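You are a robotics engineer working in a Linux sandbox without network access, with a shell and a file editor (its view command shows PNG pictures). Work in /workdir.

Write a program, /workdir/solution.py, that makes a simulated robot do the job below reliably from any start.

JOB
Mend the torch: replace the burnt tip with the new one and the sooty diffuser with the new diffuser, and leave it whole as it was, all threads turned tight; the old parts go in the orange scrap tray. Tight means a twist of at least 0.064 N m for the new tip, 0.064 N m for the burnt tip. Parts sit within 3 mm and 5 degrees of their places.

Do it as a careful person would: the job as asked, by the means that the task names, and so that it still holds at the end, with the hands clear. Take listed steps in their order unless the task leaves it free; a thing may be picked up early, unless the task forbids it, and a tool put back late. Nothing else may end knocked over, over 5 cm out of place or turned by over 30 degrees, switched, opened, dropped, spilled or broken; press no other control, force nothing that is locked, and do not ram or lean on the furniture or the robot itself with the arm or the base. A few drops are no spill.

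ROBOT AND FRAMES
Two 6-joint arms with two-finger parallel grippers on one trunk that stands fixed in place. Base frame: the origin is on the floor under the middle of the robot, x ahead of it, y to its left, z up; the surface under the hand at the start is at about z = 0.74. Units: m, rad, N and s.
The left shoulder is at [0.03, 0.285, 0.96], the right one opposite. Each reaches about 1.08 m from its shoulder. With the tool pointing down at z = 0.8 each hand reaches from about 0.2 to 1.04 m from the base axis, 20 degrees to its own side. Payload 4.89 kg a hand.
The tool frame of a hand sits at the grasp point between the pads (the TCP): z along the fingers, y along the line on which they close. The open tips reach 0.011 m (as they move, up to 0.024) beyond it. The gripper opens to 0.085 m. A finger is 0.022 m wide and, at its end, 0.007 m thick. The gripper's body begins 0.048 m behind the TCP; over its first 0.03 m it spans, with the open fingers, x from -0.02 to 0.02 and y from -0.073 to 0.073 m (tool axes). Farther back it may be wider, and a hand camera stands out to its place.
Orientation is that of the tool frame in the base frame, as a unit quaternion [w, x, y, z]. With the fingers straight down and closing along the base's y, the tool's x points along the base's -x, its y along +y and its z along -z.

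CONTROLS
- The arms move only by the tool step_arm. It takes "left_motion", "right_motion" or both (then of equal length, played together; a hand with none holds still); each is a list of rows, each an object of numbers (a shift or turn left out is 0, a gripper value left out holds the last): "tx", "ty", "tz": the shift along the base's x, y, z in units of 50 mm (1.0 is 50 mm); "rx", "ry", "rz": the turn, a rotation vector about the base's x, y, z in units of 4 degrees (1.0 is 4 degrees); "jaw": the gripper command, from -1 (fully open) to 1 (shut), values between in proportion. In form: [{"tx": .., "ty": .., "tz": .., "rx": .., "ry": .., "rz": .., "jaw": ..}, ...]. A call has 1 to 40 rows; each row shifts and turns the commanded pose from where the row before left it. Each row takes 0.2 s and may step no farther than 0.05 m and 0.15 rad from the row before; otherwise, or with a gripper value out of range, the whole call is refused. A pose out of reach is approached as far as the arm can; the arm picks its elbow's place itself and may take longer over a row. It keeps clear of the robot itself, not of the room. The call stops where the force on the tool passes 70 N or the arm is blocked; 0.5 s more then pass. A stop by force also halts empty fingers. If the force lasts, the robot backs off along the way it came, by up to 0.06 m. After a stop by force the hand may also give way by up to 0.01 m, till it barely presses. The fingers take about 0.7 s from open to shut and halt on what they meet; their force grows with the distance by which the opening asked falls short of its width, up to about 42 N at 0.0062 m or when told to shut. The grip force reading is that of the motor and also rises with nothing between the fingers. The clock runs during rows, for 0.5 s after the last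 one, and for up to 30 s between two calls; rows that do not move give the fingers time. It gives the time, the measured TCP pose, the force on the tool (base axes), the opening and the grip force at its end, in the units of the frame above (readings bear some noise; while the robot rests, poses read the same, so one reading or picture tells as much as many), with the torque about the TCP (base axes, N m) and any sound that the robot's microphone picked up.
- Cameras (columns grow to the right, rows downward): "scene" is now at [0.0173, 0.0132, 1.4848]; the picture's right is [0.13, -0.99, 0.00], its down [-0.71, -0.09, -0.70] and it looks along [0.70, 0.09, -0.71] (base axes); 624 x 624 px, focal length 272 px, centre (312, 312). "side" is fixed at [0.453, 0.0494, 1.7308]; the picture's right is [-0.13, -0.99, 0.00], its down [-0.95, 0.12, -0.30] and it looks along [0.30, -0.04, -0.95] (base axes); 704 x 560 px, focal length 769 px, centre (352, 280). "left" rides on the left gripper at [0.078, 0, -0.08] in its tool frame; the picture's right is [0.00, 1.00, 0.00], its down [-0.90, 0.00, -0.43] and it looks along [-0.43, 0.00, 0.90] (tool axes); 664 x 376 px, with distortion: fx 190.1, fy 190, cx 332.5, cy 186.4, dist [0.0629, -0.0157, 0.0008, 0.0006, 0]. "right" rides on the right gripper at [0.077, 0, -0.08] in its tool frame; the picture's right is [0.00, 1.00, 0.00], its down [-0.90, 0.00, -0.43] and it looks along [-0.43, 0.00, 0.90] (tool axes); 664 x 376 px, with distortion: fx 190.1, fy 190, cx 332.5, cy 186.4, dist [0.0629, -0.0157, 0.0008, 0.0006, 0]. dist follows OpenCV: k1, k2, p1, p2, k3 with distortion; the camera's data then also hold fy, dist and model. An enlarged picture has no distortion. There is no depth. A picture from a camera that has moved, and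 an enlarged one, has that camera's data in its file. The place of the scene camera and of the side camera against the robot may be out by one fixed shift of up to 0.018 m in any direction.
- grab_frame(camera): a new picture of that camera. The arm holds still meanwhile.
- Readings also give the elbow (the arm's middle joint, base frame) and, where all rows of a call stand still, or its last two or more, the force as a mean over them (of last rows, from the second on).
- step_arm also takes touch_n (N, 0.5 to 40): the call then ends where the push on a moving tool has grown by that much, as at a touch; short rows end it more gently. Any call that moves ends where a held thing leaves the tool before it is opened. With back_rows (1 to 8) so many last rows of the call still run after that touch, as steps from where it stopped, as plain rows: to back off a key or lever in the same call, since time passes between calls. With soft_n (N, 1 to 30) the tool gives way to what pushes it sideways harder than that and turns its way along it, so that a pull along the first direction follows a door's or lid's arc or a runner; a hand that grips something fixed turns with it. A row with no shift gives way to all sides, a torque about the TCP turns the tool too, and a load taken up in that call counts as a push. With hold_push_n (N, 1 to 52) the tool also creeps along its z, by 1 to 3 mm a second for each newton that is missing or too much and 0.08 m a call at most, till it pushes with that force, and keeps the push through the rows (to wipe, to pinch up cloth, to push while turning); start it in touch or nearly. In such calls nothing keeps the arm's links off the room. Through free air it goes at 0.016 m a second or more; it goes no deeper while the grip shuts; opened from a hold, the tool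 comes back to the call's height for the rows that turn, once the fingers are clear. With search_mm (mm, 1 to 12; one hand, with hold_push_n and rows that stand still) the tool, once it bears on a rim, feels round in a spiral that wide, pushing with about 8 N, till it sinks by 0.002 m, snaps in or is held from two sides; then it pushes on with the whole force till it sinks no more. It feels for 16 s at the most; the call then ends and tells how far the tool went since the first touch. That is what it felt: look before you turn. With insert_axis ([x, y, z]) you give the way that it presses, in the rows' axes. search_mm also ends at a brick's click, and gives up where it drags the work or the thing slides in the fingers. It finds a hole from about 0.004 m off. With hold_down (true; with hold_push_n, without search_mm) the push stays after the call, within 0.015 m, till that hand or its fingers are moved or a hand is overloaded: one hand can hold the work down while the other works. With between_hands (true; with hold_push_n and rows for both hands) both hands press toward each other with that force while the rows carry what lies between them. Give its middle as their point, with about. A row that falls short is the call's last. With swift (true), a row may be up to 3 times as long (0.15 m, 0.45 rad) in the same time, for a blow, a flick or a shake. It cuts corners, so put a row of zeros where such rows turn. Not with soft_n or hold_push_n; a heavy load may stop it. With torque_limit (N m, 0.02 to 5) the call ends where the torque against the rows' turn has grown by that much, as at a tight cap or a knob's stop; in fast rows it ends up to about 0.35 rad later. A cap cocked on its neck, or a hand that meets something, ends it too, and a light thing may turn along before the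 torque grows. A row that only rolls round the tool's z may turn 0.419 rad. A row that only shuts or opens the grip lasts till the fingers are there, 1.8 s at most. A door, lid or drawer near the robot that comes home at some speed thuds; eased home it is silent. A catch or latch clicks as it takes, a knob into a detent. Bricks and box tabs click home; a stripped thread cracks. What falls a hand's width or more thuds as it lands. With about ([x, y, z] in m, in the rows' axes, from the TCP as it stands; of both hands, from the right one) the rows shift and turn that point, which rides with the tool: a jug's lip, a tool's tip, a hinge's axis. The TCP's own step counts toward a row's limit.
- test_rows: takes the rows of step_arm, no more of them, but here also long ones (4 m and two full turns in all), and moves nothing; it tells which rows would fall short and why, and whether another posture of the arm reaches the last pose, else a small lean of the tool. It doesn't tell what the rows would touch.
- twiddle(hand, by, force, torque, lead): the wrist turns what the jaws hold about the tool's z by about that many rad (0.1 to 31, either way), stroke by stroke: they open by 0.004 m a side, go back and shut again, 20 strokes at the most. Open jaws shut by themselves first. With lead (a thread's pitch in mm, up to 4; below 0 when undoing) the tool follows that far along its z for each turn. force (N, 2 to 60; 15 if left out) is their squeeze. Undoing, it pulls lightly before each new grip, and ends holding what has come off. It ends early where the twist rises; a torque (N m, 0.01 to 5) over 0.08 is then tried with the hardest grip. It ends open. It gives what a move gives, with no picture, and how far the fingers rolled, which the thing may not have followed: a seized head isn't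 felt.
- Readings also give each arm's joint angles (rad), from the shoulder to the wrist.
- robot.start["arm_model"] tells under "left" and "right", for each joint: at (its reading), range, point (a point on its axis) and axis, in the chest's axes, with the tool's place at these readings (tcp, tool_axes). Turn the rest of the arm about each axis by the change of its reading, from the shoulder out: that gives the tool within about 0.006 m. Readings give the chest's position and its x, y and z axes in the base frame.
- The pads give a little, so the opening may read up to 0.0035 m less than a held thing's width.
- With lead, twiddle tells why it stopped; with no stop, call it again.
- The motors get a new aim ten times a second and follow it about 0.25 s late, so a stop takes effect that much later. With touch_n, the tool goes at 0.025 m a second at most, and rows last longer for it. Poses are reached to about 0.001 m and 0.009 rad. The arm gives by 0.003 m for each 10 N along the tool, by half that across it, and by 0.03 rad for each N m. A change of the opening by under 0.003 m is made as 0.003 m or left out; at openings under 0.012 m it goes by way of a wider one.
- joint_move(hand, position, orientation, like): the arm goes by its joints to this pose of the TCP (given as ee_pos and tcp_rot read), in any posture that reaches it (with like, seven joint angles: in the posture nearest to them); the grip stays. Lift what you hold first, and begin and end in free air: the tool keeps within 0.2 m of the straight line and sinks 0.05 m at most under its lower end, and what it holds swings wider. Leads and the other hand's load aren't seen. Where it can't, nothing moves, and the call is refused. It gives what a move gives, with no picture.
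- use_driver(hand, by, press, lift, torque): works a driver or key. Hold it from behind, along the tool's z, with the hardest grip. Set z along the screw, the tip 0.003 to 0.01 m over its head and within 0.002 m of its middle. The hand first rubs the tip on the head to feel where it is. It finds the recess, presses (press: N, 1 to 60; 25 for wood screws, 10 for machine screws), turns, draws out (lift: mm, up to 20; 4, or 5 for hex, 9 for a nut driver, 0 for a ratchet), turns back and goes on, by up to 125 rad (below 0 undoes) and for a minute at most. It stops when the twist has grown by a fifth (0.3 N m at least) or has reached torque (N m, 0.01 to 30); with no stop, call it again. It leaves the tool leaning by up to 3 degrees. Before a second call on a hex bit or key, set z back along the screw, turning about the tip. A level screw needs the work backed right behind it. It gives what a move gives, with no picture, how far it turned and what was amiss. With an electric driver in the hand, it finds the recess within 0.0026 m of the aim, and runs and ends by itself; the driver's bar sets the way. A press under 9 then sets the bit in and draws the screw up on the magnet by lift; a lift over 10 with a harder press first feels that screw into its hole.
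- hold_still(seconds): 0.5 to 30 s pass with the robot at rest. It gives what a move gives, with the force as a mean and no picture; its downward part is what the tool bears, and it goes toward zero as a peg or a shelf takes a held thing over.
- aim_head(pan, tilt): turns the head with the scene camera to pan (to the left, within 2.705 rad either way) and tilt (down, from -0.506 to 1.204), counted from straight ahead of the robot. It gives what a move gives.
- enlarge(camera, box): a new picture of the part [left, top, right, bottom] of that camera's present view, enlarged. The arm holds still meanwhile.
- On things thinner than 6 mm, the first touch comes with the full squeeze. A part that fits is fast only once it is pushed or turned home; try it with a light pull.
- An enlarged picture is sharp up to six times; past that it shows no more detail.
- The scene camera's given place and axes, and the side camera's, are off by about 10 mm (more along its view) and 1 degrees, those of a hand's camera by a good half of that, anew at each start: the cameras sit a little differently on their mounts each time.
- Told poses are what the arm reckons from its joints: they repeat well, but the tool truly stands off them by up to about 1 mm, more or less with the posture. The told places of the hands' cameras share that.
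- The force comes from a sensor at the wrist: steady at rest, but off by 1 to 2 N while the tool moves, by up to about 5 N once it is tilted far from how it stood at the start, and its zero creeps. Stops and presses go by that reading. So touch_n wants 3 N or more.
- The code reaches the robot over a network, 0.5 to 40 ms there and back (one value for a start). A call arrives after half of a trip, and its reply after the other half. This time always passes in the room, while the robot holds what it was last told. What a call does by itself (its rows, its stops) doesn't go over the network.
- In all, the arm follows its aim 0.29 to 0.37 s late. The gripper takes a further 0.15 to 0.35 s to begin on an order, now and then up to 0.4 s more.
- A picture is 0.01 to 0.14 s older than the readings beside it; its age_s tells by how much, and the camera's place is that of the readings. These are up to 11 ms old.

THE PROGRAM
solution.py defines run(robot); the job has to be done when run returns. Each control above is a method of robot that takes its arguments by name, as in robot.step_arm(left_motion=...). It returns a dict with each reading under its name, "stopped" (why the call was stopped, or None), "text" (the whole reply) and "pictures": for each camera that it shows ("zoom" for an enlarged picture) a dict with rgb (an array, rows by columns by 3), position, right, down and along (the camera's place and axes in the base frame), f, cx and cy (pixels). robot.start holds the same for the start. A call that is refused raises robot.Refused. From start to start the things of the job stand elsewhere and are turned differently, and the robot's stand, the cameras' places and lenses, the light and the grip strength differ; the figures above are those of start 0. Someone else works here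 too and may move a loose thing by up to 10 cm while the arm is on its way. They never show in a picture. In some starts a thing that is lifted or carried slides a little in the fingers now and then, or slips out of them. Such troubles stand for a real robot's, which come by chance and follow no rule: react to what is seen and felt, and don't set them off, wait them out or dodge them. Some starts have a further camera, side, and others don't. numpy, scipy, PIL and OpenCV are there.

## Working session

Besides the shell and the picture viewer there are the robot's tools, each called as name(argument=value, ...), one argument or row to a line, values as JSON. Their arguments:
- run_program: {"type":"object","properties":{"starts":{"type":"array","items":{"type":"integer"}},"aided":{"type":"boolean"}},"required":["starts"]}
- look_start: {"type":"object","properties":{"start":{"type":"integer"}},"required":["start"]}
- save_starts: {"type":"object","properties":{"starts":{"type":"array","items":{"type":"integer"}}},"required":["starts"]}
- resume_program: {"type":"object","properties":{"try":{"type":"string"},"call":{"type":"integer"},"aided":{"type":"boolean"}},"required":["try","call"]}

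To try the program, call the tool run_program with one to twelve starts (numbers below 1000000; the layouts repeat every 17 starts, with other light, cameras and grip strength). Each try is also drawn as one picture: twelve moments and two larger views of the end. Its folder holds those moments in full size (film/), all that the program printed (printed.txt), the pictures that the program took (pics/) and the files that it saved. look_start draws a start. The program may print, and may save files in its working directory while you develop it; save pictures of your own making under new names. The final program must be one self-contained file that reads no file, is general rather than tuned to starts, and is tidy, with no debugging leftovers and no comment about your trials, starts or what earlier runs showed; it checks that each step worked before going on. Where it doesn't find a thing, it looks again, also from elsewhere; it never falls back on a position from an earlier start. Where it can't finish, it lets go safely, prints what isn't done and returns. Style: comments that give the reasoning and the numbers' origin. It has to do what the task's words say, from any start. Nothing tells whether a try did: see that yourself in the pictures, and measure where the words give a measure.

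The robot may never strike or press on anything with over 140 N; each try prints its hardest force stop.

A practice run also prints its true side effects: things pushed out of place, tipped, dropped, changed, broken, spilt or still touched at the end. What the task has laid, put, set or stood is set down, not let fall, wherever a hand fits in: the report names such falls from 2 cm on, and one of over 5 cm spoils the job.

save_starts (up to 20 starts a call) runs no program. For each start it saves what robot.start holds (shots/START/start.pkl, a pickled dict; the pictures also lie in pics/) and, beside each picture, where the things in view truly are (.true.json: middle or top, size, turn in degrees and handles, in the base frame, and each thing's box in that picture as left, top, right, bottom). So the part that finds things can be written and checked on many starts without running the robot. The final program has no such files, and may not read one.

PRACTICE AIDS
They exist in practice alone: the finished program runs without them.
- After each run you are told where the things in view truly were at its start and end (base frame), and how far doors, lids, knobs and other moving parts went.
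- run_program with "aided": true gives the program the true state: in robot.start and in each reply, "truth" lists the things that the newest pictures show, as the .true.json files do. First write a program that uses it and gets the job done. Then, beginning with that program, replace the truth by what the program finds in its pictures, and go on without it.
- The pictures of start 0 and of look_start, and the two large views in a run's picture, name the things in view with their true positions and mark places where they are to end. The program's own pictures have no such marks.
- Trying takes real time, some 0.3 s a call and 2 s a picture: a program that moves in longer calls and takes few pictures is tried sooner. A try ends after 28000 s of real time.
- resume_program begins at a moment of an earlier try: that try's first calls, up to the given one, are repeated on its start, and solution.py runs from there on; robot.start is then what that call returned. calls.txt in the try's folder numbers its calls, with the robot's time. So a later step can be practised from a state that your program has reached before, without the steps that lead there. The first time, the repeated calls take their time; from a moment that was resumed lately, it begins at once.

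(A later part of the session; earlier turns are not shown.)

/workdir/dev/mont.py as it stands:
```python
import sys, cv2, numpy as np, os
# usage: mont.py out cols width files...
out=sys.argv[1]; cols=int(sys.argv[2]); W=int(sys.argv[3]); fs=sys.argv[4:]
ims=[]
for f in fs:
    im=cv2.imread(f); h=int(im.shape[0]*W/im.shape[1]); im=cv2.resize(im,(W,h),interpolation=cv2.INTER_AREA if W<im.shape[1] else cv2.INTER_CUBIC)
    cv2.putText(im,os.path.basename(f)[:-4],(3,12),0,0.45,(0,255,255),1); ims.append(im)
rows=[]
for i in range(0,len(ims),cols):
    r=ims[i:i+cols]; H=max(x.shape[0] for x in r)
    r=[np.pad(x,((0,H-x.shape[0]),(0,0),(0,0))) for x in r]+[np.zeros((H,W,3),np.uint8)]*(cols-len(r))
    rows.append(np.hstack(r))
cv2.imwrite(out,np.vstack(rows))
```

View /tmp/m.png

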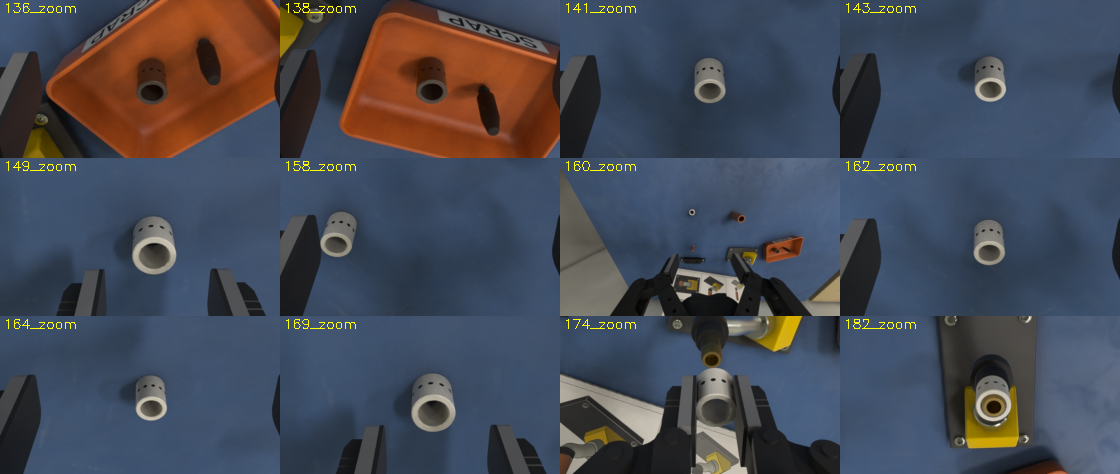

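run_program(
  starts=[248,249,250,251,252,31416,271828,414213,577215,693147,866025,999331],
)

```text
start 248: the program ran to its end; ended at 631 s after 203 calls; force stops 0; side effects: none; picture: runs/024_start248/film.png
truly, at the start (base frame, m): new diffuser middle [0.792, -0.146, 0.751], turned -32.0 degrees; new tip middle [0.892, -0.149, 0.758], turned 95.0 degrees; torch nozzle middle [0.834, -0.05, 0.861], turned -90.0 degrees; burnt tip middle [0.834, -0.05, 0.875], turned -90.0 degrees; orange scrap tray top [0.737, 0.088, 0.744], turned -114.0 degrees; orange scrap tray middle [0.737, 0.088, 0.755], turned -114.0 degrees
truly, at the end (base frame, m): new diffuser middle [0.834, -0.05, 0.852], turned -27.0 degrees; new tip middle [0.834, -0.05, 0.875], turned 102.0 degrees; torch nozzle middle [0.834, -0.05, 0.861], turned -89.0 degrees; burnt tip middle [0.747, 0.105, 0.762], turned -76.0 degrees; sooty diffuser middle [0.731, 0.069, 0.755], turned -80.0 degrees; orange scrap tray top [0.737, 0.088, 0.744], turned -114.0 degrees
The new tip bore a twist of 0.13 N m.
The torch is mended and the old parts are in the tray.

start 249: the program ran to its end; ended at 618 s after 199 calls; force stops 0; side effects: none; picture: runs/024_start249/film.png
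truly, at the start (base frame, m): new diffuser middle [0.677, -0.071, 0.751], turned -160.0 degrees; new tip middle [0.814, -0.115, 0.758], turned 131.0 degrees; torch nozzle middle [0.784, -0.05, 0.861], turned -90.0 degrees; burnt tip middle [0.784, -0.05, 0.875], turned -90.0 degrees; sooty diffuser middle [0.784, -0.05, 0.852], turned -90.0 degrees; orange scrap tray top [0.701, 0.142, 0.744], turned -85.0 degrees; orange scrap tray middle [0.701, 0.142, 0.755], turned -85.0 degrees
truly, at the end (base frame, m): new diffuser middle [0.784, -0.05, 0.852], turned -161.0 degrees; new tip middle [0.784, -0.05, 0.875], turned 165.0 degrees; torch nozzle middle [0.784, -0.05, 0.861], turned -89.0 degrees; burnt tip middle [0.703, 0.16, 0.762], turned -94.0 degrees; sooty diffuser middle [0.705, 0.121, 0.755], turned -76.0 degrees; orange scrap tray top [0.701, 0.142, 0.744], turned -85.0 degrees
The new tip bore a twist of 0.14 N m.
The torch is mended and the old parts are in the tray.

start 250: the program ran to its end; ended at 626 s after 197 calls; force stops 0; side effects: none; picture: runs/024_start250/film.png
truly, at the start (base frame, m): new diffuser middle [0.563, -0.11, 0.751], turned -34.0 degrees; new tip middle [0.584, -0.012, 0.758], turned -155.0 degrees; torch nozzle middle [0.734, -0.05, 0.861], turned -90.0 degrees; burnt tip middle [0.734, -0.05, 0.875], turned -90.0 degrees; orange scrap tray top [0.62, 0.138, 0.744], turned -106.0 degrees; orange scrap tray middle [0.62, 0.138, 0.755], turned -106.0 degrees
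truly, at the end (base frame, m): new diffuser middle [0.734, -0.05, 0.852], turned -33.0 degrees; new tip middle [0.734, -0.05, 0.875], turned -162.0 degrees; torch nozzle middle [0.734, -0.05, 0.861], turned -88.0 degrees; burnt tip middle [0.628, 0.155, 0.762], turned -74.0 degrees; sooty diffuser middle [0.616, 0.117, 0.755], turned -74.0 degrees; orange scrap tray top [0.62, 0.138, 0.744], turned -106.0 degrees
The new tip bore a twist of 0.13 N m.
The torch is mended and the old parts are in the tray.

start 251: the program ran to its end; ended at 644 s after 201 calls; force stops 0; side effects: none; picture: runs/024_start251/film.png
truly, at the start (base frame, m): new diffuser middle [0.662, 0.02, 0.751], turned -148.0 degrees; new tip middle [0.598, -0.141, 0.758], turned -155.0 degrees; torch nozzle middle [0.784, 0.0, 0.861], turned -90.0 degrees; burnt tip middle [0.784, 0.0, 0.875], turned -90.0 degrees; orange scrap tray top [0.791, 0.195, 0.744], turned -94.0 degrees
truly, at the end (base frame, m): new diffuser middle [0.784, 0.0, 0.852], turned -153.0 degrees; new tip middle [0.784, 0.0, 0.875], turned -163.0 degrees; torch nozzle middle [0.784, 0.0, 0.861], turned -89.0 degrees; burnt tip middle [0.788, 0.209, 0.75], turned -58.0 degrees; sooty diffuser middle [0.798, 0.178, 0.755], turned -33.0 degrees; orange scrap tray top [0.791, 0.195, 0.744], turned -94.0 degrees
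The new tip bore a twist of 0.14 N m.
The torch is mended and the old parts are in the tray.

start 252: the program ran to its end; ended at 733 s after 234 calls; force stops 0; side effects: none; picture: runs/024_start252/film.png
truly, at the start (base frame, m): new diffuser middle [0.698, -0.283, 0.751], turned 171.0 degrees; new tip middle [0.738, -0.25, 0.758], turned 126.0 degrees; torch nozzle middle [0.784, -0.15, 0.861], turned -90.0 degrees; burnt tip middle [0.784, -0.15, 0.875], turned -90.0 degrees; sooty diffuser middle [0.784, -0.15, 0.852], turned -90.0 degrees; orange scrap tray top [0.722, 0.087, 0.744], turned -53.0 degrees
truly, at the end (base frame, m): new diffuser middle [0.784, -0.15, 0.852], turned -179.0 degrees; new tip middle [0.784, -0.15, 0.875], turned 133.0 degrees; torch nozzle middle [0.784, -0.15, 0.861], turned 142.0 degrees; burnt tip middle [0.713, 0.101, 0.762], turned -72.0 degrees; sooty diffuser middle [0.735, 0.068, 0.755], turned -105.0 degrees; orange scrap tray top [0.722, 0.087, 0.744], turned -53.0 degrees
Setback: the nozzle slipped out of the fingers.
The new tip bore a twist of 0.13 N m.
The torch is mended and the old parts are in the tray.

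start 31416: the program ran to its end; ended at 616 s after 198 calls; force stops 0; side effects: none; picture: runs/024_start31416/film.png
truly, at the start (base frame, m): new diffuser middle [0.767, -0.212, 0.751], turned -21.0 degrees; new tip middle [0.734, -0.06, 0.758], turned 47.0 degrees; torch nozzle middle [0.784, 0.0, 0.861], turned -90.0 degrees; burnt tip middle [0.784, 0.0, 0.875], turned -90.0 degrees; orange scrap tray top [0.652, 0.236, 0.744], turned -69.0 degrees; orange scrap tray middle [0.652, 0.236, 0.755], turned -69.0 degrees
truly, at the end (base frame, m): new diffuser middle [0.784, 0.0, 0.852], turned -6.0 degrees; new tip middle [0.784, 0.0, 0.875], turned 49.0 degrees; torch nozzle middle [0.784, 0.0, 0.861], turned -88.0 degrees; burnt tip middle [0.648, 0.255, 0.762], turned -73.0 degrees; sooty diffuser middle [0.662, 0.218, 0.755], turned -56.0 degrees; orange scrap tray top [0.652, 0.237, 0.744], turned -69.0 degrees
The new tip bore a twist of 0.14 N m.
The torch is mended and the old parts are in the tray.

start 271828: the program ran to its end; ended at 647 s after 198 calls; force stops 0; side effects: none; picture: runs/024_start271828/film.png
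truly, at the start (base frame, m): new diffuser middle [0.696, -0.187, 0.751], turned -25.0 degrees; new tip middle [0.747, -0.327, 0.758], turned -104.0 degrees; torch nozzle middle [0.784, -0.05, 0.861], turned -90.0 degrees; burnt tip middle [0.784, -0.05, 0.875], turned -90.0 degrees; orange scrap tray top [0.738, 0.22, 0.744], turned -107.0 degrees; orange scrap tray middle [0.738, 0.22, 0.755], turned -107.0 degrees
truly, at the end (base frame, m): new diffuser middle [0.784, -0.05, 0.852], turned -17.0 degrees; new tip middle [0.784, -0.05, 0.875], turned -83.0 degrees; torch nozzle middle [0.784, -0.05, 0.861], turned -89.0 degrees; burnt tip middle [0.735, 0.2, 0.762], turned -74.0 degrees; sooty diffuser middle [0.749, 0.242, 0.755], turned -55.0 degrees; orange scrap tray top [0.738, 0.22, 0.744], turned -107.0 degrees
The new tip bore a twist of 0.13 N m.
The torch is mended and the old parts are in the tray.

start 414213: the program ran to its end; ended at 673 s after 222 calls; force stops 0; side effects: none; picture: runs/024_start414213/film.png
truly, at the start (base frame, m): new diffuser middle [0.623, -0.231, 0.751], turned -22.0 degrees; new tip middle [0.691, -0.297, 0.746], turned -71.0 degrees; torch nozzle middle [0.684, -0.05, 0.861], turned -90.0 degrees; burnt tip middle [0.684, -0.05, 0.875], turned -90.0 degrees; orange scrap tray top [0.628, 0.165, 0.744], turned -52.0 degrees; orange scrap tray middle [0.628, 0.165, 0.755], turned -52.0 degrees
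truly, at the end (base frame, m): new diffuser middle [0.684, -0.05, 0.852], turned -7.0 degrees; new tip middle [0.684, -0.05, 0.875], turned -18.0 degrees; torch nozzle middle [0.684, -0.05, 0.861], turned -87.0 degrees; burnt tip middle [0.619, 0.179, 0.762], turned -76.0 degrees; sooty diffuser middle [0.642, 0.147, 0.755], turned -104.0 degrees; orange scrap tray top [0.629, 0.165, 0.744], turned -52.0 degrees
The new tip bore a twist of 0.16 N m.
The torch is mended and the old parts are in the tray.

start 577215: the program ran to its end; ended at 765 s after 255 calls; force stops 0; side effects: none; picture: runs/024_start577215/film.png
truly, at the start (base frame, m): new diffuser middle [0.698, -0.283, 0.751], turned 171.0 degrees; new tip middle [0.738, -0.25, 0.758], turned 126.0 degrees; torch nozzle middle [0.784, -0.15, 0.861], turned -90.0 degrees; burnt tip middle [0.784, -0.15, 0.875], turned -90.0 degrees; orange scrap tray top [0.722, 0.087, 0.744], turned -53.0 degrees; orange scrap tray middle [0.722, 0.087, 0.755], turned -53.0 degrees
truly, at the end (base frame, m): new diffuser middle [0.784, -0.149, 0.852], turned -180.0 degrees; new tip middle [0.784, -0.15, 0.875], turned 133.0 degrees; torch nozzle middle [0.784, -0.15, 0.861], turned 84.0 degrees; burnt tip middle [0.71, 0.101, 0.762], turned -70.0 degrees; sooty diffuser middle [0.736, 0.069, 0.755], turned -75.0 degrees; orange scrap tray top [0.722, 0.087, 0.744], turned -53.0 degrees
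Setback: the nozzle slipped out of the fingers.
The new tip bore a twist of 0.14 N m.
The torch is mended and the old parts are in the tray.

start 693147: the program ran to its end; ended at 661 s after 204 calls; force stops 0; side effects: none; picture: runs/024_start693147/film.png
truly, at the start (base frame, m): new diffuser middle [0.687, -0.258, 0.751], turned -171.0 degrees; new tip middle [0.796, -0.296, 0.758], turned 80.0 degrees; torch nozzle middle [0.834, -0.1, 0.861], turned -90.0 degrees; burnt tip middle [0.834, -0.1, 0.875], turned -90.0 degrees; orange scrap tray top [0.789, 0.095, 0.744], turned -70.0 degrees
truly, at the end (base frame, m): new diffuser middle [0.834, -0.099, 0.852], turned -159.0 degrees; new tip middle [0.834, -0.1, 0.875], turned 94.0 degrees; torch nozzle middle [0.834, -0.1, 0.861], turned -90.0 degrees; burnt tip middle [0.784, 0.113, 0.762], turned -72.0 degrees; sooty diffuser middle [0.797, 0.076, 0.755], turned -49.0 degrees; orange scrap tray top [0.789, 0.095, 0.744], turned -70.0 degrees
The new tip bore a twist of 0.13 N m.
The torch is mended and the old parts are in the tray.

start 866025: the program ran to its end; ended at 605 s after 193 calls; force stops 0; side effects: none; picture: runs/024_start866025/film.png
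truly, at the start (base frame, m): new diffuser middle [0.677, -0.071, 0.751], turned -160.0 degrees; new tip middle [0.814, -0.115, 0.758], turned 131.0 degrees; torch nozzle middle [0.784, -0.05, 0.861], turned -90.0 degrees; burnt tip middle [0.784, -0.05, 0.875], turned -90.0 degrees; orange scrap tray top [0.701, 0.142, 0.744], turned -85.0 degrees; orange scrap tray middle [0.701, 0.142, 0.755], turned -85.0 degrees
truly, at the end (base frame, m): new diffuser middle [0.784, -0.05, 0.852], turned -160.0 degrees; new tip middle [0.784, -0.05, 0.875], turned 166.0 degrees; torch nozzle middle [0.784, -0.05, 0.861], turned -89.0 degrees; burnt tip middle [0.702, 0.16, 0.762], turned -76.0 degrees; sooty diffuser middle [0.705, 0.122, 0.755], turned -60.0 degrees; orange scrap tray top [0.701, 0.142, 0.744], turned -85.0 degrees
The new tip bore a twist of 0.12 N m.
The torch is mended and the old parts are in the tray.

start 999331: the program ran to its end; ended at 616 s after 198 calls; force stops 0; side effects: none; picture: runs/024_start999331/film.png
truly, at the start (base frame, m): new diffuser middle [0.675, -0.276, 0.751], turned 24.0 degrees; new tip middle [0.923, -0.318, 0.758], turned 158.0 degrees; torch nozzle middle [0.784, -0.05, 0.861], turned -90.0 degrees; burnt tip middle [0.784, -0.05, 0.875], turned -90.0 degrees; orange scrap tray top [0.689, 0.178, 0.744], turned -57.0 degrees; orange scrap tray middle [0.689, 0.178, 0.755], turned -57.0 degrees
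truly, at the end (base frame, m): new diffuser middle [0.784, -0.05, 0.852], turned 41.0 degrees; new tip middle [0.784, -0.05, 0.875], turned 177.0 degrees; torch nozzle middle [0.784, -0.05, 0.861], turned -89.0 degrees; burnt tip middle [0.679, 0.195, 0.762], turned -72.0 degrees; sooty diffuser middle [0.701, 0.161, 0.755], turned -72.0 degrees; orange scrap tray top [0.689, 0.178, 0.744], turned -57.0 degrees
The new tip bore a twist of 0.13 N m.
The torch is mended and the old parts are in the tray.
```

```bash
cd /workdir; cmp solution.py runs/024_start999331/solution.py && cmp solution.py runs/023_start236/solution.py && echo "same file as tried"; cat runs/02[34]_*/printed.txt | sort | uniq -c; python3 dev/mont.py /tmp/m.png 6 200 $(for d in runs/02[34]_*; do ls $d/pics/*zoom.png | tail -1; done)
```

```text
same file as tried
      1 Setback: the fingers did not close on the new diffuser.
      2 Setback: the new diffuser has moved.
      3 Setback: the nozzle slipped out of the fingers.
      1 Setback: the nozzle touched down too early.
      1 The new tip bore a twist of 0.11 N m.
      2 The new tip bore a twist of 0.12 N m.
     12 The new tip bore a twist of 0.13 N m.
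      5 The new tip bore a twist of 0.14 N m.
      2 The new tip bore a twist of 0.15 N m.
      1 The new tip bore a twist of 0.16 N m.
      1 The new tip bore a twist of 0.17 N m.
     24 The torch is mended and the old parts are in the tray.
```

View /tmp/m.png

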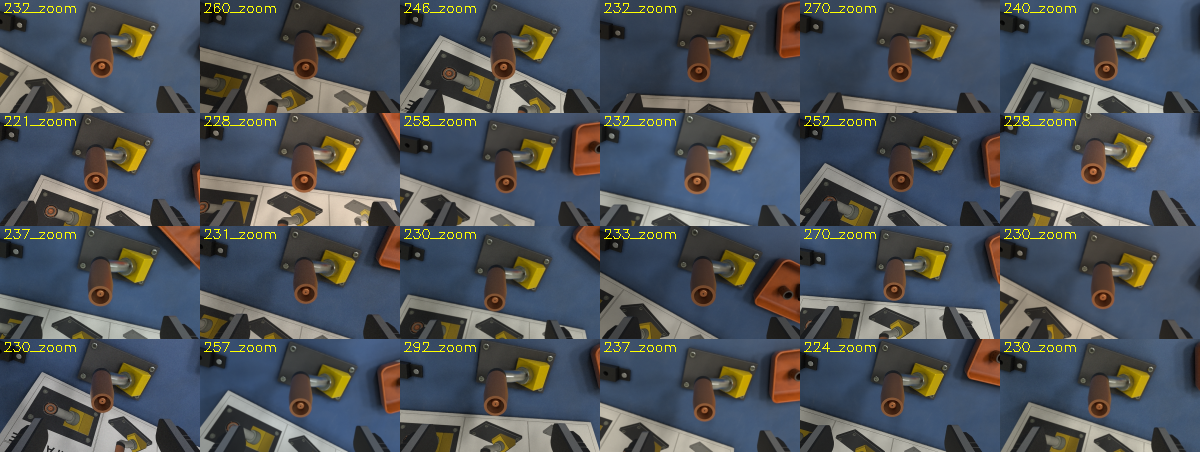

